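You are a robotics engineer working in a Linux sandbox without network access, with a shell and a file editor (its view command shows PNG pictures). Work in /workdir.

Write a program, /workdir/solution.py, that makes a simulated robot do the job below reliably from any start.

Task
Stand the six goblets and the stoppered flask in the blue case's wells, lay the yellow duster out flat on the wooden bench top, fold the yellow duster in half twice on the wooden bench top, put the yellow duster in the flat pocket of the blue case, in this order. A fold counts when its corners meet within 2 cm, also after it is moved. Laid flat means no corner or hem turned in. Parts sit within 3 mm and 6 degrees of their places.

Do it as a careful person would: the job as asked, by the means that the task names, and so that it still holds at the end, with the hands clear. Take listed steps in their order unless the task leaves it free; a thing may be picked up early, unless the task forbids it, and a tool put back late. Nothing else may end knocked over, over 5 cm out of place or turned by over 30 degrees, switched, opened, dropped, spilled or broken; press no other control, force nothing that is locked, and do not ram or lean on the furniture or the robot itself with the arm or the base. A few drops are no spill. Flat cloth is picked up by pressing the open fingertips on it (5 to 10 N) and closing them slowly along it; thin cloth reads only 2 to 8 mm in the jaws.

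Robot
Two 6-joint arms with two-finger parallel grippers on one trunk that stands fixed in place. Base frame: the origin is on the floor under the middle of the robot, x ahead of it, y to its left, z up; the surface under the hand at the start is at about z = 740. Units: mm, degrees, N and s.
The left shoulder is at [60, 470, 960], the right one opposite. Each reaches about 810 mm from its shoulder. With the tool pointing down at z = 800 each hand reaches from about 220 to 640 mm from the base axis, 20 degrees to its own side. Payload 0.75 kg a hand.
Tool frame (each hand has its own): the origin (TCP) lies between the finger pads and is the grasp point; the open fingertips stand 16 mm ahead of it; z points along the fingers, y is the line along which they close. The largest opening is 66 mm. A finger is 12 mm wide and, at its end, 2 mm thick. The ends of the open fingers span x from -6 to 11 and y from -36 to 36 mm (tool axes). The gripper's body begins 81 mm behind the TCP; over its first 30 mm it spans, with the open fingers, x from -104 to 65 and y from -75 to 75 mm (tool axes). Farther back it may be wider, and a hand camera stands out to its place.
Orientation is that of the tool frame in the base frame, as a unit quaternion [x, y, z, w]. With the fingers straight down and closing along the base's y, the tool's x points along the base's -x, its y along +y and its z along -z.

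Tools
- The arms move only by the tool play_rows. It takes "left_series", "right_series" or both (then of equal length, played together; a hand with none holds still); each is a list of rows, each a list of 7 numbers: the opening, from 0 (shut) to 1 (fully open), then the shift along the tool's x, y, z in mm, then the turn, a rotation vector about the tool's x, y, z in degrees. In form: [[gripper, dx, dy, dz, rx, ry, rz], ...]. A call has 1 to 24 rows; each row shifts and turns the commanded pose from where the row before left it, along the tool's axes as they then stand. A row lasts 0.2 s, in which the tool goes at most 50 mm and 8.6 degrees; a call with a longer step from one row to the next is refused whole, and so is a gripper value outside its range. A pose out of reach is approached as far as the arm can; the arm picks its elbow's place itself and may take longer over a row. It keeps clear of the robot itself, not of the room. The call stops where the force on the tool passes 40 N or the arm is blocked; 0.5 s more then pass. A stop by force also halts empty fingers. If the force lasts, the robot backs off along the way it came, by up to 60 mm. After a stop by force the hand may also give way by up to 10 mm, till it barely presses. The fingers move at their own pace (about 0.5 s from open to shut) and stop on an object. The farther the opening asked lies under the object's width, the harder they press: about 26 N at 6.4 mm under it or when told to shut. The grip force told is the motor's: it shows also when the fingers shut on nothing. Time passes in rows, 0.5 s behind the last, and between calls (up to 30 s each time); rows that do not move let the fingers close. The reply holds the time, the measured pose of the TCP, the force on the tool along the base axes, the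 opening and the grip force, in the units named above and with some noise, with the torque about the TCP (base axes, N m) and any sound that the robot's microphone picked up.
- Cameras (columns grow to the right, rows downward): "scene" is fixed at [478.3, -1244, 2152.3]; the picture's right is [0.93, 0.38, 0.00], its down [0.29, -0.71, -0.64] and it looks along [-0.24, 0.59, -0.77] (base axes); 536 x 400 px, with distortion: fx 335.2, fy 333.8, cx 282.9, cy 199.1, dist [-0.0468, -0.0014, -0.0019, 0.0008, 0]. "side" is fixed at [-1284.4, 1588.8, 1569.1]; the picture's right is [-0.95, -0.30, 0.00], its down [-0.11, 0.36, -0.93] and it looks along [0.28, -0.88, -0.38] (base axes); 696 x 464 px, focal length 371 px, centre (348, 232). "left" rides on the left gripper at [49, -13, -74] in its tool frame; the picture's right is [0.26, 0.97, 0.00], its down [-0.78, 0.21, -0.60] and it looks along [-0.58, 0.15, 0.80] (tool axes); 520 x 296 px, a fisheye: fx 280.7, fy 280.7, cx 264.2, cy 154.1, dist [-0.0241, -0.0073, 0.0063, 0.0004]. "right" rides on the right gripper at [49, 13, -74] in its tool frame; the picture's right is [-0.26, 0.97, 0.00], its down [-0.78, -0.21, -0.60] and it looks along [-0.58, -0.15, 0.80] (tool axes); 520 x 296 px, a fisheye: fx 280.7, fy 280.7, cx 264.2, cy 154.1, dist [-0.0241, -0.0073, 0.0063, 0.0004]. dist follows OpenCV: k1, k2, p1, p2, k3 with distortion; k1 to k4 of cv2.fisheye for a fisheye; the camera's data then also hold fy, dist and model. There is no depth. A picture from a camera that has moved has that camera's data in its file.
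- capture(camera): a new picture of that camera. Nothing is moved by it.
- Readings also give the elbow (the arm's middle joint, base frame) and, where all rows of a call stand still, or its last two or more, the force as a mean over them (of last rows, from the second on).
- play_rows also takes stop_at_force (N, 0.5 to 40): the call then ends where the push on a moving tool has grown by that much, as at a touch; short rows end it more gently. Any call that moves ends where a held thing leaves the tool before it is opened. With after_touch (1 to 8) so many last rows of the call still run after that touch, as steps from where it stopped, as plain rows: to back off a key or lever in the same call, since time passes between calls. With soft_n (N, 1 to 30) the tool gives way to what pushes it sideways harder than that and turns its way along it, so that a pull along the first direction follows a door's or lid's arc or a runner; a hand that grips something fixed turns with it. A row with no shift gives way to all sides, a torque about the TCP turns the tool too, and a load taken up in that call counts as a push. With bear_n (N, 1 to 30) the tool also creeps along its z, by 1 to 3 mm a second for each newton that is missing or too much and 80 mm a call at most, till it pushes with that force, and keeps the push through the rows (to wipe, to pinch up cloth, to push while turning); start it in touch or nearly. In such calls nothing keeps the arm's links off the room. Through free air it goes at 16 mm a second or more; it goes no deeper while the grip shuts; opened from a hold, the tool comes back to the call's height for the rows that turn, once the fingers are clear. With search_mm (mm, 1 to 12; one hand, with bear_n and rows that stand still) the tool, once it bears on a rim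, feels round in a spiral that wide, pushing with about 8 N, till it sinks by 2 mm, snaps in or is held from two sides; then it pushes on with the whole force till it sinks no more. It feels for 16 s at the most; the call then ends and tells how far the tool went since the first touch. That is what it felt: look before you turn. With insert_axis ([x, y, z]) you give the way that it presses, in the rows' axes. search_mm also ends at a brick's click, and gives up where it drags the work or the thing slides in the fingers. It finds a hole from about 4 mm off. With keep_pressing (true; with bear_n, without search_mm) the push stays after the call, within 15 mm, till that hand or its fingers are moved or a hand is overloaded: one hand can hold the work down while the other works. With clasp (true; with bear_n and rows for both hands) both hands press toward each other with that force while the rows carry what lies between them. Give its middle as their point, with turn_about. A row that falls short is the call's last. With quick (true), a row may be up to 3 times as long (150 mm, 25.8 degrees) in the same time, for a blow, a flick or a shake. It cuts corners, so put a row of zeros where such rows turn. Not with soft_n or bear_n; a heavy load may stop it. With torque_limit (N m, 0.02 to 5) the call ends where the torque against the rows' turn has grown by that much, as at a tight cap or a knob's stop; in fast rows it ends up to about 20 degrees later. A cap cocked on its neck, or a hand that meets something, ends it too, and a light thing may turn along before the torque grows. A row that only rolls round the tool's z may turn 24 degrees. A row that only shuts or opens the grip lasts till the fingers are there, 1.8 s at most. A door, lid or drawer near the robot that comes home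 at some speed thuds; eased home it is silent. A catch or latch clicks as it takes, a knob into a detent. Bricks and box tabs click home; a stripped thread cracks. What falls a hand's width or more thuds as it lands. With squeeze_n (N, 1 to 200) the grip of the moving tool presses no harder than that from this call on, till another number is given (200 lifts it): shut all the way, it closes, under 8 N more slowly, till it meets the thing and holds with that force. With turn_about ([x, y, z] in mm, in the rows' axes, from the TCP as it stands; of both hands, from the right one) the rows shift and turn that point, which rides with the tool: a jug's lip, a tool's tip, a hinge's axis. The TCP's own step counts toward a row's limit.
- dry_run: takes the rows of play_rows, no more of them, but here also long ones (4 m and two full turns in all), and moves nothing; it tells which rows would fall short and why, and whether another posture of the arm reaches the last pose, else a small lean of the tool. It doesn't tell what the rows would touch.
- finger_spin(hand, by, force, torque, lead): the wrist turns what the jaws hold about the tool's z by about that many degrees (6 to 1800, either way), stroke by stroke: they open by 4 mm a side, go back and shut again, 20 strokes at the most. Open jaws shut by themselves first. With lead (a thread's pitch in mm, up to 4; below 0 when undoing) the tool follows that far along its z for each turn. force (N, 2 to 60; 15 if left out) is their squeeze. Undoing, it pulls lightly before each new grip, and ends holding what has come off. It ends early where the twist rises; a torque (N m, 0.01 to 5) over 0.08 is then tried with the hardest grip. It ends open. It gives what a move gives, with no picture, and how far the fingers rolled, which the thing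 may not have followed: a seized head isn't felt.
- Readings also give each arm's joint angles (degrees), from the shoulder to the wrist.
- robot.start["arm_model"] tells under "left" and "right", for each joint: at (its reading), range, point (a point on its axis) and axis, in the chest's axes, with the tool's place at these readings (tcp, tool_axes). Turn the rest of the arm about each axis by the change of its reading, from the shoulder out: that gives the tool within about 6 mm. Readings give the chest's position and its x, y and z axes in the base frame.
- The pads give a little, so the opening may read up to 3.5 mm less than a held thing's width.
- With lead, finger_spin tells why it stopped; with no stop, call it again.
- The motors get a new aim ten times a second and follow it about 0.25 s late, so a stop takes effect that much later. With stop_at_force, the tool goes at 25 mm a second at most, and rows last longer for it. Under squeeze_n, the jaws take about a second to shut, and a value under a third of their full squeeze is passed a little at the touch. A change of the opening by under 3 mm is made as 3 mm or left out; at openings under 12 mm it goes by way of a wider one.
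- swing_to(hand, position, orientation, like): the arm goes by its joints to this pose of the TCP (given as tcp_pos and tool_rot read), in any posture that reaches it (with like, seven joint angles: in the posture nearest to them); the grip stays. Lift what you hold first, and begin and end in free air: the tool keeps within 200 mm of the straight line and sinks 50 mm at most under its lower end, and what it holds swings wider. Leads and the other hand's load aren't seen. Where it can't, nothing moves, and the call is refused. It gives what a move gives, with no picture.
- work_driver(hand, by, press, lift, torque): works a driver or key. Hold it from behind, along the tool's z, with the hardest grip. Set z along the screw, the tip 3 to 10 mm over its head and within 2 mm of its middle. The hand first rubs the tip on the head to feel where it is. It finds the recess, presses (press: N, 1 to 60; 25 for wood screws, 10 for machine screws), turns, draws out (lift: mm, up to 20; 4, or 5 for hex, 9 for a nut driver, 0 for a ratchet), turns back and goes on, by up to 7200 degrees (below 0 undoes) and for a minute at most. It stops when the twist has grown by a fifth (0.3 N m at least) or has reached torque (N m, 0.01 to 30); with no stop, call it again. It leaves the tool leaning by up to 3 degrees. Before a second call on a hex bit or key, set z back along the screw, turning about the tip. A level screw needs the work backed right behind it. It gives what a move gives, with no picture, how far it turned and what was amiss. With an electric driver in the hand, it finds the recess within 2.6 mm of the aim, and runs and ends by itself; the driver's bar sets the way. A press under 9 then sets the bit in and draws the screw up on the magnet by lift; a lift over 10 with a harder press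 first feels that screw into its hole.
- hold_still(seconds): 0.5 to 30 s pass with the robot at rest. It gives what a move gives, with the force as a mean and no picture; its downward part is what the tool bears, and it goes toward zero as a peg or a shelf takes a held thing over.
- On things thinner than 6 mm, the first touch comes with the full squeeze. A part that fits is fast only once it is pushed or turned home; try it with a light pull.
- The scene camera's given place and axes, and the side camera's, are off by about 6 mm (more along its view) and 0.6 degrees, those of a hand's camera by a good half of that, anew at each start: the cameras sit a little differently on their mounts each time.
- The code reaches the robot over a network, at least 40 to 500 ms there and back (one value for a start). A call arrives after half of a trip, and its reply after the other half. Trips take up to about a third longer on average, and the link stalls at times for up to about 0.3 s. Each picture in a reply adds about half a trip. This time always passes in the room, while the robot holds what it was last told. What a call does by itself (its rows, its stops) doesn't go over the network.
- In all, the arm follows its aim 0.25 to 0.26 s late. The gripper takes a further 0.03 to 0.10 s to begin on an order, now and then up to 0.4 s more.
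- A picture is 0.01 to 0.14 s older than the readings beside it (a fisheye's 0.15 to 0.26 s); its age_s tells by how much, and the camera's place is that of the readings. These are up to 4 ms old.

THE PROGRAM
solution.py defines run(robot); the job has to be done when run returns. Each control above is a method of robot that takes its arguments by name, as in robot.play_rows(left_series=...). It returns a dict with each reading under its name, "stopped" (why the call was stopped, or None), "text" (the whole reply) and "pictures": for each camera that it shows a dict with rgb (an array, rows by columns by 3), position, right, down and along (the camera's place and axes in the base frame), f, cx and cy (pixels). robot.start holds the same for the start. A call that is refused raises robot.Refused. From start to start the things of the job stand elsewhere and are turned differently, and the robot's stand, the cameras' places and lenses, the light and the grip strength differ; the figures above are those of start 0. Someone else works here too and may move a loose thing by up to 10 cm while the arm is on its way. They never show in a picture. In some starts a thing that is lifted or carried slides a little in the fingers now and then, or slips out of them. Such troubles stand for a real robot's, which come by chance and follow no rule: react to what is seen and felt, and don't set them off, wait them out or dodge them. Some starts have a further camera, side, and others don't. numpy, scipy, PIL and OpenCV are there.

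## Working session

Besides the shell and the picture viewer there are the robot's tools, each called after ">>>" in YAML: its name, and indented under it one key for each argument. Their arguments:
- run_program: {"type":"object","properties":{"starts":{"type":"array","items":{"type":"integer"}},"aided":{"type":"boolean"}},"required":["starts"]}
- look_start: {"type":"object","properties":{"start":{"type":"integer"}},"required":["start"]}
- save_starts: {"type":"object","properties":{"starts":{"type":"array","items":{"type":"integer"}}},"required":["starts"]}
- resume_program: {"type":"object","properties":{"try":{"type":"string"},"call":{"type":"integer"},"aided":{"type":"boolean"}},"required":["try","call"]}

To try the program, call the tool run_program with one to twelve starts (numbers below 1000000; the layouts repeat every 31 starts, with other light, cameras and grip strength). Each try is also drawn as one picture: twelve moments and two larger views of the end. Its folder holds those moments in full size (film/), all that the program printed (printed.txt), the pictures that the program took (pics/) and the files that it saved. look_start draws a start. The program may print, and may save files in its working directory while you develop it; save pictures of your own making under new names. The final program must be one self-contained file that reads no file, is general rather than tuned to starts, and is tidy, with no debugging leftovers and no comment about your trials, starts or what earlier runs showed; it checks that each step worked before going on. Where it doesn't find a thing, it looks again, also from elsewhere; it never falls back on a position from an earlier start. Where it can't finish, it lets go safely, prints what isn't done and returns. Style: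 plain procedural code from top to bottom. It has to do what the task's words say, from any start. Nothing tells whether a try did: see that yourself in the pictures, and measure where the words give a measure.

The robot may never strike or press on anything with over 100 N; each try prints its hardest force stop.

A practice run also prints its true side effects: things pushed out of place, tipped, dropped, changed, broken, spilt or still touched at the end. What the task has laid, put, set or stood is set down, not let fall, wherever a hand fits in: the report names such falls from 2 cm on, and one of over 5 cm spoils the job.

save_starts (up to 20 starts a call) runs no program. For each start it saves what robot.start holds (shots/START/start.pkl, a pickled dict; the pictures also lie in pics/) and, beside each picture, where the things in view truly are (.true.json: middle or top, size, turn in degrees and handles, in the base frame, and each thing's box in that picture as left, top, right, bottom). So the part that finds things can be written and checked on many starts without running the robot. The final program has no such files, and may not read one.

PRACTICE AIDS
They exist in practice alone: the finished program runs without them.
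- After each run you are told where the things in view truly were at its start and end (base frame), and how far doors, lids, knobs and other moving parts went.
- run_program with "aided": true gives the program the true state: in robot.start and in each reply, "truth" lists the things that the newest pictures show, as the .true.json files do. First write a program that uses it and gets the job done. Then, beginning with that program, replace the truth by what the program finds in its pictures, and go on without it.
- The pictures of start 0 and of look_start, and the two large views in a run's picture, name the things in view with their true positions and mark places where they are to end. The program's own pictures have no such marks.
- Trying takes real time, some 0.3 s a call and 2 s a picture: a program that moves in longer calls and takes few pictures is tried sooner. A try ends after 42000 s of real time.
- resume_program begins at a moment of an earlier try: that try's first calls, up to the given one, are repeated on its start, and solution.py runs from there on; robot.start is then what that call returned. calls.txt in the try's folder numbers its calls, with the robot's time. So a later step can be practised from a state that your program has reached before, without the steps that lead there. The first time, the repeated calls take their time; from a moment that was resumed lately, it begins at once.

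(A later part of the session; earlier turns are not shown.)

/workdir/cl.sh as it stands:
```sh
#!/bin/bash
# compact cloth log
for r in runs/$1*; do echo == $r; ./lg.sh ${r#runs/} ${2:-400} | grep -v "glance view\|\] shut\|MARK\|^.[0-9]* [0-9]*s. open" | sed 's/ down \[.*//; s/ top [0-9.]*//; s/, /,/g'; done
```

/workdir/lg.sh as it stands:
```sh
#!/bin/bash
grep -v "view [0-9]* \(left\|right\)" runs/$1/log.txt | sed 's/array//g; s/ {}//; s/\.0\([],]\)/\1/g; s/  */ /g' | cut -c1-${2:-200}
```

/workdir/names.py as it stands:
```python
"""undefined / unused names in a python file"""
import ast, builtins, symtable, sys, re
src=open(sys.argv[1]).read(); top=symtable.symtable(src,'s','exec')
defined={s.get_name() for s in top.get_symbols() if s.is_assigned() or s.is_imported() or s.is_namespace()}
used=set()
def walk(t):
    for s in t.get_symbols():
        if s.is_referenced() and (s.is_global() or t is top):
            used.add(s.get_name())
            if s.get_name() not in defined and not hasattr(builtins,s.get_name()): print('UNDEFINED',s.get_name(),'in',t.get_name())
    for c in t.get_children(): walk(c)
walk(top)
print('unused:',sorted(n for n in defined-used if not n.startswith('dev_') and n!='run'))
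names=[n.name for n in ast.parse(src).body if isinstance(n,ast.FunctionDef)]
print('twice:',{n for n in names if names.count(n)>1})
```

```bash
cd /workdir && wc -l src/*.py solution.py && python3 names.py solution.py
```

```text
   428 src/a_core.py
   340 src/b_see.py
    78 src/c_room.py
   202 src/d_cloth_see.py
   229 src/e_cloth.py
   257 src/f_flat.py
   215 src/f_fold.py
    86 src/f_pack.py
   300 src/g_set_see.py
   420 src/h_set.py
     7 src/t_cloth.py
     7 src/t_fold.py
     7 src/t_lib.py
     8 src/t_pack.py
    11 src/t_scrape.py
     5 src/t_set.py
   163 src/z_dev.py
  2734 solution.py
  5497 total
unused: ['gripper_body', 'look', 'on_level', 'stand_set']
twice: set()
```

>>> resume_program:
  try: "065_start3"
  call: 271
  aided: true

```text
start 3: the program ran to its end; ended at 696 s after 8 calls; force stops 0; side effects: none; picture: runs/066_start3/film.png
truly, at the start (base frame, mm): small goblet middle [522.0, -309.0, 782.0], turned 81.0 degrees; small goblet middle [310.0, -241.0, 782.0], turned -147.0 degrees; small goblet middle [375.0, -161.0, 782.0], turned -26.0 degrees; small goblet middle [423.0, -244.0, 782.0], turned -159.0 degrees; small goblet middle [484.0, -172.0, 782.0], turned -30.0 degrees; small goblet middle [450.0, -302.0, 782.0], turned -76.0 degrees; engraved flask middle [555.0, -175.0, 805.0], turned -90.0 degrees; flask stopper middle [511.0, -257.0, 771.0], turned 36.0 degrees; yellow duster middle [518.0, 335.0, 757.0], its own corners [[425.0, 293.0, 741.0], [437.0, 372.0, 741.0], [604.0, 340.0, 741.0], [515.0, 242.0, 741.0]], 29% lying open; wooden bench top top [630.0, 110.0, 740.0], turned 90.0 degrees; flat pocket of the blue case top [384.0, -17.0, 756.0], turned 90.0 degrees; goblet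 set board middle [445.0, -110.0, 753.0], turned -90.0 degrees; blue presentation case middle [445.0, -17.0, 767.0], turned -90.0 degrees
truly, at the end (base frame, mm): small goblet middle [522.0, -309.0, 782.0], turned 81.0 degrees; small goblet middle [310.0, -241.0, 782.0], turned -147.0 degrees; small goblet middle [375.0, -161.0, 782.0], turned -26.0 degrees; small goblet middle [423.0, -244.0, 782.0], turned -159.0 degrees; small goblet middle [484.0, -172.0, 782.0], turned -30.0 degrees; small goblet middle [450.0, -302.0, 782.0], turned -76.0 degrees; engraved flask middle [555.0, -175.0, 805.0], turned -90.0 degrees; yellow duster middle [349.0, 435.0, 743.0], its own corners [[410.0, 565.0, 741.0], [425.0, 570.0, 741.0], [422.0, 300.0, 746.0], [390.0, 292.0, 741.0]], 53% lying open; wooden bench top top [630.0, 110.0, 740.0], turned 90.0 degrees; flat pocket of the blue case top [384.0, -17.0, 756.0], turned 90.0 degrees; goblet set board middle [445.0, -110.0, 753.0], turned -90.0 degrees
truly, parts that move: brown carton left bottom flap turns from 90 (shut) to 0 (open) degrees: 0 at the start, 0 to 0 on the way, 0 at the end; brown carton front bottom flap turns from 90 (shut) to 0 (open) degrees: 0 at the start, 0 to 0 on the way, 0 at the end
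                       ^^^^^^^^^^^^^^^^^^^^^^^^^^
<run_path>.GiveUp: dev budget
```

```bash
cd /workdir && ./cl.sh 066 | cut -c1-220 | grep -v "map view\| then "; cat src/f_fold.py
```

```text
== runs/066_start3
[279 696s] flat? 41152 sides [151. 278. 138. 287.] dents [3.5 6.4 2.5 1.1] hollow 4.6 doubt 0
[279 696s] SPREAD
[279 696s] File "solution.py",line 2665,in run | File "solution.py",line 2731,in main | File "solution.py",line 1825,in see_to_duster | File "solution.py",line 2718,in dev_budget | <run_path>.GiveUp: dev budget
[279 696s] real time 18


# ---------------------------------------------------------------- folding

# As LAYING, for cloth that hangs doubled.
HALF_LAYING = np.array([(0, 138), (24, 114), (60, 86), (104, 48), (130, 18), (144, 8)])
OVERHANG = 25.0                  # of the duster over the bench's end, for a clamp on both its faces


def resurvey(points, share):
    """Map the duster again; it has to cover about this share of its full size."""
    shape = survey(points)
    if shape is None or not 0.86 * share < shape["area"] / DUSTER ** 2 < 1.17 * share:
        raise Mishap("the duster does not lie as it should")
    return shape


def lengthwise(frame):
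    """The heading of the frame's near and far sides."""
    return heading(frame[3] + frame[2] - frame[0] - frame[1])


def middle_pinches(frame, offset=0.0):
    """Pinches for both hands at the middles of the side hems, with their pleats in line; None if out of reach."""
    right, left = ((near + far) / 2 if min(frame[:, 0]) > BENCH_EDGE - 5 else far + DUSTER / 2 * unit(near - far)
                   for near, far in (frame[[0, 1]], frame[[3, 2]]))
    across = unit(left - right)
    for off, inset in product((0, -5, 5, -10, 10), (14, 22, 30, 9)):
        poses = {"left": pinch_pose("left", left - 14 * across, heading(-across)),
                 "right": pinch_pose("right", right + offset + inset * across, heading(across) + off)}
        if all(T is not None for T in poses.values()):
            return poses
    return None


def right_hand_offset(frame):
    """How far from this frame the right hand's own camera sees the duster's right side."""
    spot = np.r_[(frame[0] + frame[1]) / 2 + 30 * unit(frame[3] - frame[0]), BENCH]
    poses = (viewing_pose("right", spot, bearing("right", spot) + 10, tilt, 380) for tilt in (0, 5, 10, 15))
    go("right", next(T for T in poses if reachable("right", T)), grip=FULL, rest=2)
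    shape = shape_from(bench_map(snap("right")))
    normals, offsets = [[0.1, 0], [0, 0.1]], [0, 0]
    for a, b in ((frame[0], frame[1]), (frame[1], frame[2]), (frame[0], frame[3])) if shape else ():
        normal = toward(heading(b - a) + 90)[:2]
        along, off = ((shape["outline"][~shape["doubtful"]] - a) @ way for way in (unit(b - a), normal))
        near = (np.abs(off) < 16) & (along > 20) & (along < 150)
        if near.sum() > 25 and max(a[0], b[0]) > BENCH_EDGE + 100 or near.sum() > 25 and min(a[0], b[0]) > BENCH_EDGE - 5:
            normals, offsets = normals + [normal], offsets + [np.median(off[near])]
    dev_print("right sees", np.round(normals[2:], 1).tolist(), np.round(offsets[2:], 1)); dev_shape(shape, None, "glance")  #DEV
    return np.linalg.lstsq(normals, offsets, rcond=None)[0]


def folding_place(yaw):
    """Where the flat duster's middle is to lie for the right hand to reach the middle of its right hem."""
    y = board_side() + 56
    for x in range(395, 295, -5):
        if pinch_pose("right", (x + 18, y), yaw) is not None:
            return np.array([x, y]) + 122 * toward(yaw)[:2]
    raise GiveUp("the right hand cannot reach the bench beside the case")


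def take_middles(shape):
    """Slide the flat duster to where both hands reach it, and pinch the middles of its side hems.

    Returns how far its far hem lies to the left of its near one."""
    yaw = 86
    goal = folding_place(yaw)
    for _ in range(8):
        frame = frame_of(shape)
        frame = np.roll(frame, -int(np.argmin([abs(wrapped(heading(frame[k - 1] - frame[k]) - yaw)) for k in range(4)])), 0)
        poses = middle_pinches(frame) and middle_pinches(frame, right_hand_offset(frame))
        dev_print("frame", frame.round().tolist(), "goal", goal.round(), yaw); dev_report("")  #DEV
        if poses is not None:
            dev_mark("placed")  #DEV
            if not all(pinch(hand, T) for hand, T in poses.items()):
                raise Mishap("a pinch missed")
            return DUSTER * unit(frame[1] + frame[2] - frame[0] - frame[3]) @ unit(frame[2] - frame[1])
        slide(shape, goal - frame.mean(0), yaw - lengthwise(frame))
        shape = resurvey(box_round(goal, 330), 0.95)
    raise Mishap("the flat duster could not be slid within both hands' reach")


def first_fold(shape):
    """Lift the duster by its middle line till both halves hang together, and lay them down."""
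    skew = take_middles(shape)
    lead({hand: [raised(hand, tool(hand), 150)] for hand in ARM}, speed=14)
    span, drift = length(tip_of("left") - tip_of("right")), np.clip(4 * skew, 0, 36)
    sweep([(436, 170, drift)], span - 5)
    span = stretch() - 10
    dev_print("skew", round(skew, 1), "drift", round(drift)); dev_now("hanging"); dev_mark("fold1up")  #DEV
    # Drawn down a little sideways, the upper half comes to lie that way on the lower one.
    sweep([(436 - ahead, height, drift * (1 - ahead / HALF_LAYING[-1, 0])) for ahead, height in HALF_LAYING], span, speed=14)
    # The far fingers stay where they are as the jaws open, or they would brush the upper half along.
    away = {hand: joint_path(hand, line(tool(hand), shifted(tool(hand), (-14, 0, 4)), n=3)) for hand in ARM}
    if all(away.values()):
        follow(away, grips=(0, 15, 30))
    let_go(list(ARM))
    park("right")
    strip = resurvey(box_round((360, board_side() + 180), 300), 0.5)
    dev_folded("FOLD1", strip); dev_mark("fold1")  #DEV
    if sides_of(frame_of(strip))[[0, 2]].max() > DUSTER / 2 + 11:
        raise Mishap("the first fold is not in the middle")
    return strip


def bench_end():
    """How far to the left the bench reaches: there the colour of its wood ends."""
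    for y in (520, 620, 420) if "bench end" not in WORLD else ():
        go("left", overhead(box_round((420, y), 300), 90), grip=FULL, rest=2)
        view = snap("left")
        r, _, b = np.moveaxis(view["image"] + 8, -1, 0)
        warmth = np.where(ARM["left"]["fingers"] | grown(yellowness(view) > 0.6, 3), np.nan, np.log(r / b))
        warmth = sample(warmth.astype(np.float32), project(view, level_grid(280, 520, y - 150, y + 250, BENCH, 1.0)), np.nan)
        steps = np.ma.masked_invalid(cv2.blur(warmth[:, :-8] - warmth[:, 8:], (5, 1)))
        step = np.where(steps.count(0) > 60, np.ma.median(steps, 0).filled(0), 0)
        dev_print("bench end", y - 146 + step.argmax(), step.max(), view["T"][:3, 3].round(), "board says", carry(WORLD["board"], [-45, 727, 0])[1])  #DEV
        if step.max() > 0.1 and steps.count(0)[max(step.argmax() - 6, 0):step.argmax() + 7].min() > 60:
            WORLD["bench end"] = y - 146.0 + step.argmax()
            break
    if "bench end" not in WORLD:
        raise GiveUp("the bench's left end was not found")
    return WORLD["bench end"]


def sloping(spot, height, lean, yaw=0.0):
    """The left hand's pose with its fingers leaning to the left (or right) and closing in that plane."""
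    R = turn(2, yaw) @ turn(0, lean) @ aimed(0)
    return pose(np.array([spot[0], spot[1], BENCH + height]) - R @ FINGERTIP, R)


def from_outside(spot, height, yaw=0.0):
    """The left hand's pose for reaching in over the bench's end, as level as the arm can hold it."""
    poses = [sloping(spot, height, -lean, yaw) for lean in range(56, 30, -4)]
    return next((T for T in poses if reachable("left", shifted(T, (0, 45, 0)))), poses[-1])


def felt_end():
    """Where the left fingertips meet the bench's end; the camera may see it some millimetres off."""
    if "felt end" not in WORLD:
        T = from_outside((390, bench_end() + 16), -14)
        go("left", shifted(T, (0, 20, 90)), grip=0)
        move("left", T, speed=20)
        play({"left": still_rows("left", 14)}, bear_n=2, insert_axis=(-T[1, :3]).tolist())
        WORLD["felt end"] = np.clip(tip_of("left")[1] - 1, bench_end() - 12, bench_end() + 12)
        dev_print("felt", tip_of("left").round(1), "seen", bench_end(), ARM["left"]["force"])  #DEV
        trace("left", line(tool("left"), T) + line(T, shifted(T, (0, 20, 90))))
    return WORLD["felt end"]


def slide_to_end(shape, share, size):
    """Draw the folded duster, `size` long, along the bench till its left side sticks out over the bench's end."""
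    for _ in range(8):
        frame = frame_of(shape)
        along = toward(lengthwise(frame))[:2]
        if frame[:, 1].max() > bench_end():      # what droops looks shorter than it is
            frame[2:] += (size - (frame[2:].mean(0) - frame[:2].mean(0)) @ along) * along
        end = frame[2:].mean(0)
        shift, swivel = np.array([np.clip(end[0], 345, 395), bench_end() + OVERHANG]) - end, 90 - lengthwise(frame)
        dev_print("to end", shift.round(), round(swivel), "size", round(size))  #DEV
        if -5 < shift[1] < 5 and abs(swivel) < 5 and abs(shift[0]) < 15:
            return frame
        if shift[1] > 150:
            shift = shift * min(1, 170 / length(shift), (shift[1] - 40) / shift[1])
        arm = -58 * along if shift[1] > 0 else -(size - 40) * along
        drag(end + arm, shift + turn(2, swivel)[:2, :2] @ arm - arm, swivel, across=True)
        shape = resurvey(frame + shift, share)
    raise Mishap("the folded duster could not be slid to the bench's end")


def clamp_end(shape, share, inset):
    """Slide the folded duster to the bench's end, and clamp what sticks out `inset` from its far corner.

    The lower finger comes up under the cloth, which may droop, and stays there while the jaws shut."""
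    size = min(sides_of(frame_of(shape))[[1, 3]].mean(), DUSTER if share > 0.3 else DUSTER / 2 + 8)
    end = felt_end()
    for _ in range(3):
        frame = slide_to_end(shape, share, size)
        dev_folded("at end", shape, frame); WORLD["frame"] = frame; dev_mark("atend%d" % round(1 / share))  #DEV
        yaw, outward = lengthwise(frame) - 90, toward(lengthwise(frame))
        spot = frame[2] + inset * unit(frame[3] - frame[2])
        T = from_outside(spot + (end + 2 - spot[1]) * outward[:2], 1, yaw)
        widths, upper = np.linspace(FULL, 0, 8), T[:3, 1] * np.sign(T[2, 1])
        closing = [shifted(T, width / 2 * upper) for width in widths]
        low = shifted(closing[0], 1.5 * outward + (12 - FULL * upper[2]) * UP)
        before = shifted(low, 55 * outward + 12 * UP)
        go("left", shifted(before, 110 * UP), grip=FULL)
        trace("left", line(tool("left"), before) + line(before, low, 14) + line(low, closing[0], 12), rest=1)
        trace("left", closing, grips=widths, rest=3)
        if holds_cloth("left"):
            dev_print("clamp tip", tip_of("left").round(1), ARM["left"]["width"], ARM["left"]["force"], stance(T).round()); dev_now("clamped")  #DEV
            return frame, stance(T)[4]
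        unclamp()
        shape = resurvey(frame, share)
    raise Mishap("the clamp at the bench's end missed")


def unclamp():
    set_grip("left", 16)
    T = tool("left")
    trace("left", line(T, shifted(T, -45 * T[:3, 2]), 9))
    lead({"left": [raised("left", tool("left"), 60)]})


def second_fold(strip):
    """Clamp one end of the strip and carry it over to the other end."""
    frame, lean = clamp_end(strip, 0.5, 52)
    yaw, tip = lengthwise(frame) - 90, tip_of("left")[:2]
    way = -toward(yaw + 90)[:2]
    reach = (frame[1:3].mean(0) - tip) @ way - 3.5
    lead({"left": [sloping(tip + reach * (1 - np.cos(a)) * way, 4 + 4 * a / np.pi + 0.88 * reach * np.sin(a) ** 1.4,
                           (50 + lean) * a / np.pi - lean, yaw) for a in np.linspace(0, np.pi, 29)[1:]]}, speed=30, rest=1)
    unclamp()
    square = resurvey(box_round(frame.mean(0) + 70 * way, 190), 0.25)
    dev_folded("FOLD2", square); dev_mark("fold2")  #DEV
    return square
```

```bash
cd /workdir && cat src/f_flat.py src/f_pack.py
```

```text
# ---------------------------------------------------------------- laying the duster out

# Where the hanging duster's lowest corner is to be for each hand to take it, and how high the other hand can hold it.
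CORNER_PLACE = {"left": np.array([380.0, 70.0, 1000.0]), "right": np.array([380.0, 80.0, 1110.0])}
HIGHEST = {"left": 1440.0, "right": 1370.0}
DIAGONAL_SPAN = 268.0            # between the hands, at least, when they hold opposite corners
INSET = np.array([64.0, 32.0])   # of a pinch along and from a hem: nearer to the corner, its crease would curl that

# How far the hands are ahead of the lower hem, and how high, while hanging cloth comes to lie on the bench.
LAYING = np.array([(0, 258), (37, 226), (86, 188), (158, 122), (218, 58), (242, 30), (290, 22)])


def take_heap(shape, attempt):
    """Pinch the cloth well inside the place that stands out farthest."""
    way = shape["outline"][np.argmax(np.linalg.norm(shape["outline"] - shape["middle"], axis=1))] - shape["middle"]
    best = shape["middle"] + max(length(way) - 80, 0) * unit(way)
    spots = map_points(np.argwhere(shape["patch"])[::53])
    costs = [length(spot - best) + 4 * max(26 - depth_in(shape, spot), 0) for spot in spots]
    for spot, twist in product(spots[np.argsort(costs)], (0, 45, 90)):
        T = pinch_pose("left", spot, nearest_yaw("left", spot, heading(way) + twist + 45 * attempt))
        if T is not None and spot[0] > BENCH_EDGE + 22:
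            if not pinch("left", T):
                raise Mishap("a pinch missed")
            return
    raise GiveUp("the duster lies out of reach")


def swing_paths(hand, T, q):
    """Paths that bring this hand from T, under the other one, to its side with the cloth between them; or None."""
    other, apart = OTHER[hand], tip_of(OTHER[hand]) - carry(T, FINGERTIP)
    span, y = length(apart) - 20, board_side() + 30
    lower = wheel(T, held_at(hand, (320, y) if hand == "right" else (350, y + span), 400, -90 * SIDE[hand]))
    yaws = (-50, np.interp(span, (200, 300), (0, -90))) if other == "left" else (60, 90)
    upper = []
    for P, k in zip(lower, np.linspace(0, 1, len(lower) + 1)[1:]):
        tip = carry(P, FINGERTIP) + span * unit((1 - k) * unit(apart) + k * SIDE[other] * np.array([0.1, 1, 0]))
        upper.append(held_at(other, tip[:2], min(tip[2], HIGHEST[other]) - BENCH, np.interp(k, (0, 1), yaws)))
    paths = {hand: joint_path(hand, lower, q), other: None if any(P is None for P in upper) else joint_path(other, upper)}
    return None if None in paths.values() else paths


def clamp_plan(hand, tip, hems):
    """How to come at a hanging corner from below with a finger on each face: the way there, and the swing after it."""
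    normal, hold, plans = unit(np.cross(*hems)), tip + 28 * unit(unit(hems[0] + hems[1]) + 0.7 * UP), []
    for aside, tilt in product((40, 50, 60), range(150, 99, -10)):
        yaw = bearing(hand, tip) - SIDE[hand] * aside
        x, y, z = aimed(yaw, tilt).T @ normal
        for roll in {wrapped(2 * heading((y, -x))) / 2 + flip for flip in (0, 180, -180)}:
            if abs(roll) < 125:
                plans.append((40 * abs(z) - tilt / 2 + abs(roll) / 4 + abs(aside - 50) / 5, tool_at(hold, yaw, tilt, roll)))
    for _, T in sorted(plans, key=lambda plan: plan[0]):
        before = shifted(T, -100 * T[:3, 2])
        path = joint_path(hand, wheel(tool(hand), before) + line(before, T, 14))
        if path and min(q[4] for q in path) > 15 and clearance(hand, before, FULL) > 20:
            swing = swing_paths(hand, T, path[-1])
            if swing:
                dev_print("clamp", hand, stance(T).round(), "normal off", round(np.degrees(np.arcsin(abs(normal @ T[:3, 2])))))  #DEV
                return path, swing
    return None


def take_lowest(hand, by_corner):
    """With the duster hanging from the other hand, clamp its lowest corner and bring the hands level. Returns their span."""
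    other, place = OTHER[hand], CORNER_PLACE[hand]
    top = place + (1370 - place[2]) * UP
    lead({other: [raised(other, tool(other), max(BENCH + 380 - tip_of(other)[2], 0))]}, speed=28)
    for attempt in range(5):
        top[2] = min(top[2], HIGHEST[other])
        lead({other: [held_at(other, top[:2], top[2] - BENCH, -50 * SIDE[other] + (0, 30, -30)[attempt % 3])]}, speed=25, rest=8)
        corner = lowest_corner(hand, tip_of(other), place[2], 295 if by_corner and attempt < 3 else 60)
        plan = corner and clamp_plan(hand, *corner)
        if not plan:
            top += np.clip(place - corner[0], -60, 60) if corner else (0, 0, 40 * (-1) ** attempt)
            continue
        if not follow({hand: plan[0]}, rest=2) and clamp(hand):
            span = length(tip_of(other) - tip_of(hand))
            dev_print("clamped", ARM[hand]["width"], "span", round(span), "corners in tool", sorted(carry(inverse(tool(hand)), dev_now()).round().tolist(), key=length)[:2])  #DEV
            if follow(plan[1]) or not all(map(holds_cloth, ARM)):
                raise Mishap("the hands could not be brought level")
            return span
        set_grip(hand, FULL)
        follow({hand: plan[0][::-1]})
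    raise Mishap("the hanging duster's lowest corner was missed")


def trailing_corner(shape):
    """The right angle that fits the draped duster's near end: its tip, and the heading of its hem toward the right hand."""
    points = shape["outline"][~shape["doubtful"] & (shape["outline"][:, 0] > BENCH_EDGE + 6)]
    points, fits = points[np.linalg.norm(points - points[np.argmin(points @ toward(-15)[:2])], axis=1) < 110], []
    for angle in range(-93, -20, 3):
        local = points @ turn(2, angle)[:2, :2]
        fits.append(((local - local.min(0)).min(1).mean(), angle, turn(2, angle)[:2, :2] @ local.min(0)))
    _, angle, tip = min(fits, key=lambda fit: fit[0])
    dev_print("apex", tip.round(), angle, "slack", round(min(f[0] for f in fits), 1)); dev_report("")  #DEV
    return tip, angle


def take_third_corner(span):
    """The duster hangs doubled between opposite corners: draw it onto the bench over the near edge, and move the left
    hand to the upper of the two corners that trail. Tells whether it holds there."""
    y = board_side() + 45
    stations = [(200, 300, 225, 300), (200, 150, 225, 150), (300, 135, 330, 125), (400, 60, 490, 45)]
    lead({"right": [held_at("right", (x, y), height, 85) for x, height, _, _ in stations],
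          "left": [held_at("left", (far, y + np.sqrt((span - 12) ** 2 - (far - x) ** 2)), height, -90) for x, _, far, height in stations]}, speed=22)
    dev_now("draped")  #DEV
    let_go(["left"], rise=110)
    for inset in (INSET, INSET + 14):
        shape = shape_from(glance(box_round((BENCH_EDGE + 80, y + 200), 170), twist=45))
        dev_shape(shape, None, "glance")  #DEV
        if shape is None or shape["doubtful"].mean() > 0.9:
            return False
        tip, angle = trailing_corner(shape)
        spot = tip + turn(2, angle)[:2, :2] @ inset
        T = pinch_pose("left", spot, angle)
        if T is None or depth_in(shape, spot) < 22 or spot[0] < BENCH_EDGE + 25 or hands_apart("left", T) < 20:
            return False
        if pinch("left", T):
            return True
        let_go(["left"], rise=110)
    return False


def held_line(span, x, height, aside=0.0):
    y = board_side() + np.interp(x, (300, 550), (55, 42)) + aside
    return {"right": held_at("right", (x, y), height, 88, 34 if span < 225 else 10),
            "left": held_at("left", (x, y + span), height, -90)}


def sweep(stations, span, speed=20.0):
    """Lead the held hem through stations (x, height, and perhaps a shift to the left) in one smooth move."""
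    lines = [held_line(span, *station) for station in stations]
    lead({hand: [poses[hand] for poses in lines] for hand in ARM}, speed)


def hang():
    """Lift the duster clear of the bench with both hands and draw it taut; returns the span."""
    span = length(tip_of("left") - tip_of("right")) - 15
    sweep([(340, 200), (340, 330)], span)
    return stretch()


def lay_flat():
    """Hang the duster by the two held corners and draw it down flat toward the robot."""
    span = length(tip_of("left") - tip_of("right"))
    start = next(x for x in range(540, 400, -4) if all(held_line(span, x, h)["right"] is not None for h in (300, 258)))
    sweep([(start, 300)], span)
    play({hand: still_rows(hand, 4) for hand in ARM})
    sweep([(max(start - ahead, 225), height) for ahead, height in LAYING], span)
    let_go(list(ARM))


def spread(shape, attempt):
    """Hand over hand, get hold of two opposite corners, then of two neighbouring ones, and lay the duster out by them."""
    take_heap(shape, attempt)
    holder = "left"
    for count in range(6):
        span = take_lowest(OTHER[holder], count > 0)
        if count > 0 and span > DIAGONAL_SPAN:
            dev_mark("diagonal")  #DEV
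            holder = "left"
            if take_third_corner(stretch()) and 0.58 * DUSTER < hang() < 0.9 * DUSTER:
                dev_now("hung")  #DEV
                lay_flat()
                return park("right")
        let_go([holder], rise=40)
        park(holder)
        holder = OTHER[holder]
    raise Mishap("no two neighbouring corners were found")


def sides_of(frame):
    return np.linalg.norm(np.roll(frame, -1, 0) - frame, axis=1)


def dents_of(shape, frame):
    """How far the outline stays short of each corner of its frame."""
    return np.array([np.linalg.norm(shape["outline"] - corner, axis=1).min() for corner in frame])


def lies_flat(shape, slack=0.0):
    """Whether the outline is a full square, with no corner or hem missing."""
    frame = frame_of(shape)
    hollow = max(cv2.pointPolygonTest(frame.astype(np.float32), tuple(point), True) for point in shape["outline"][::4])
    dev_print("flat?", round(shape["area"]), "sides", sides_of(frame).round(), "dents", dents_of(shape, frame).round(1), "hollow", round(hollow, 1), "doubt", shape["doubtful"].sum())  #DEV
    return (shape["area"] > 0.955 * DUSTER ** 2 - 150 * slack and sides_of(frame).min() > DUSTER - 11 - slack / 2
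            and max(dents_of(shape, frame).max(), hollow) < 7.5 + slack)


def full_square(shape):
    """The square of the duster's size that holds its outline and touches most of it: its middle and its axes."""
    points, fits = shape["outline"][::3], []
    for angle in range(90):
        axes = turn(2, angle)[:2, :2]
        local = points @ axes
        for middle in product(*zip(local.min(0) + DUSTER / 2, local.max(0) - DUSTER / 2)):
            inside = DUSTER / 2 - np.abs(local - middle).max(1)
            fits.append((np.exp(-(inside / 3) ** 2).sum() - np.sum(inside < -8), axes @ middle, axes))
    return max(fits, key=lambda fit: fit[0])[1:]


def tuck_of(shape, count):
    """The middle of the duster's full square, the way from there to the largest part that is tucked under, and its depth."""
    middle, axes = full_square(shape)
    rim = box_round((0, 0), DUSTER) @ axes.T
    lack = np.array([max(-depth_in(shape, middle + point), 0) for point in rim])
    worst = rim[lack.argmax()] if lack.max() > 7 else axes @ turn(2, 90 * count)[:2, :2] @ (100, 100)
    weights = (lack ** 2 + 1) * (np.linalg.norm(rim - worst, axis=1) < 190)
    dev_print("lack", round(lack.max()), "at", worst.round())  #DEV
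    return middle, unit(weights @ rim), lack.max()


def scrape(middle, way, depth):
    """Let a corner that is turned in hang over the bench's near edge, and draw it back so that the edge unfolds it."""
    out = np.clip(2 * depth + 52, 70, 135)
    spot, edge = middle + (DUSTER / np.sqrt(2) - out - 28) * way, np.array([BENCH_EDGE + 28, board_side() + 250])
    if drag(spot, edge - spot, wrapped(180 - heading(way)), opening=44, back=30):
        dev_now("over the edge")  #DEV
        drag(edge + (290 - out, 0), np.array([out - 10, 0]))


def iron(shape):
    """Draw the duster along the bench, away from whatever is tucked under, till it lies flat or gets no better."""
    areas, stubborn, home = [], False, np.array([435, board_side() + 250])
    while shape is not None and shape["area"] > 0.62 * DUSTER ** 2 and not lies_flat(shape):
        areas.append(shape["area"])
        if len(areas) > 16 or len(areas) > 7 and max(areas[-7:]) < max(areas[:-7]) + 400:
            break
        middle, way, depth = tuck_of(shape, len(areas))
        swivel, stroke = wrapped(180 - heading(way)), -np.clip(2.2 * depth + 25, 58, 165) * way
        low = (BENCH_EDGE - 10, board_side() + 15) - shape["outline"].min(0)
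        high = (680, board_side() + 570) - shape["outline"].max(0)
        shift = np.clip(stroke, low, high)
        cramped = shift @ unit(stroke) < min(0.7 * length(stroke), 70)
        stubborn = stubborn or depth < 50 and (cramped or len(areas) > 1 and areas[-1] < areas[-2] + 1000)
        if stubborn and depth < 50:
            shift = home - middle
            if abs(swivel) < 25:
                scrape(middle, way, depth)
            else:
                slide(shape, shift, np.clip(swivel, -65, 65))
        else:
            shift = np.clip(-stroke, low, high) if cramped else shift
            slide(shape, shift, 0)
        shape = survey(box_round(middle + shift, 340))
        dev_report("ironed")  #DEV
    return shape


def find_duster():
    """Map the duster wherever it lies on the bench."""
    for offset in ((30, 0), (220, 50), (30, 250), (30, -280)):
        shape = survey(box_round(free_middle() + offset, 380))
        if shape is not None:
            return shape
    raise GiveUp("the duster was not found on the bench")


# ---------------------------------------------------------------- into the pocket

POCKET_MIDDLE = np.array([-60.5, 0.0, POCKET])       # in the case's frame
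POCKET_SIZE = np.array([181.0, 192.0])

# As LAYING, for the duster folded twice and clamped beside its corners.
SQUARE_LAYING = np.array([(0, 122), (16, 102), (48, 72), (84, 42), (106, 18), (116, 8)])


def turn_square(square):
    """Turn the folded duster by a quarter, pressing near its corners, so that its hems face the bench's end."""
    frame = frame_of(square)
    spot = frame[1] + 58 * unit(frame.mean(0) - frame[1])
    goal = np.array([405, min(spot[1] + 170, bench_end() - 55)])
    if not drag(spot, goal - spot, 180 - lengthwise(frame), opening=44, across=True):
        raise Mishap("the folded duster is out of reach")
    square = resurvey(box_round(goal - 30, 190), 0.25)
    dev_folded("turned", square)  #DEV
    return square


def over_pocket(x, y, height):
    """The left hand's pose over a place in the pocket, leaning as far as the reach needs."""
    spot = carry(WORLD["case"], POCKET_MIDDLE + (x, y, 0))
    for lean in range(20, 80, 2):
        T = sloping(spot, POCKET - BENCH + height, -lean, heading(WORLD["case"][:3, 0]))
        if reachable("left", shifted(T, 10 * toward(bearing("left", spot)))):
            return T
    return None


def carry_to_pocket(square):
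    """Clamp all layers beside their corners, and draw the square down into the pocket from the right to the left."""
    clamp_end(turn_square(square), 0.25, 38)
    tip = tip_of("left")[:2]
    lead({"left": [sloping(tip - (0, back), height, lean) for back, height, lean in ((10, 60, -30), (50, 150, -20), (110, 210, -20))]}, speed=14)
    lead({"left": [over_pocket(0, -55, 190)]}, speed=22, rest=5)
    lead({"left": [over_pocket(0.3 * ahead - 4, ahead - 66, height) for ahead, height in SQUARE_LAYING]}, speed=12, rest=1)
    unclamp()


def in_pocket():
    """Look whether the duster lies wholly in the pocket, and set it straight there."""
    for _ in range(3):
        middle = carry(WORLD["case"], POCKET_MIDDLE)
        go("left", overhead(box_round(middle, 200), 135), grip=FULL, rest=2)
        view = snap("left")
        follow_case(view, 4)
        shape = shape_from(bench_map(view, POCKET + 4))
        dev_shape(shape, None, "glance"); dev_folded("PACKED", shape); dev_mark("packed")  #DEV
        if shape is None or shape["area"] < 0.2 * DUSTER ** 2:
            return False
        frame, square = frame_of(shape), heading(WORLD["case"][:3, 1])
        places = carry(inverse(WORLD["case"]), np.c_[shape["outline"], shape["outline"][:, 0] * 0]) - POCKET_MIDDLE
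        room = (POCKET_SIZE / 2 - np.abs(places[:, :2])).min()
        swivel = wrapped(4 * (square - lengthwise(frame))) / 4
        dev_print("room", round(room), "off", (frame.mean(0) - middle[:2]).round(), "turned", round(-swivel))  #DEV
        if room > 3 and abs(swivel) < 12:
            return True
        drag(frame.mean(0), middle[:2] - frame.mean(0), swivel, opening=44, across=True, floor=POCKET + 4)
    return room > -3


def see_to_duster():
    """Lay the duster out, fold it twice and put it in the pocket; after a mishap, begin again."""
    WORLD["rods"] = [(carry(WORLD["case"], (x, y, POCKET)), carry(WORLD["case"], (x, y, 885 if radius > 20 else 830)), radius + 3)
                     for x, y, radius in WELLS]
    for attempt in range(14):
        try:
            shape = iron(find_duster())
            if shape is None:
                continue
            if not lies_flat(shape, min(2.0 * attempt, 7)):
                dev_print("SPREAD"); dev_budget()  #DEV
                spread(shape, attempt)
                continue
            dev_report("FLAT"); dev_mark("flat")  #DEV
            carry_to_pocket(second_fold(first_fold(shape)))
            if in_pocket():
                return
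        except Mishap as mishap:
            dev_print("MISHAP", mishap); dev_now("mishap")  #DEV
            put_duster_down()
    raise GiveUp("the duster is not folded and in the pocket")
```

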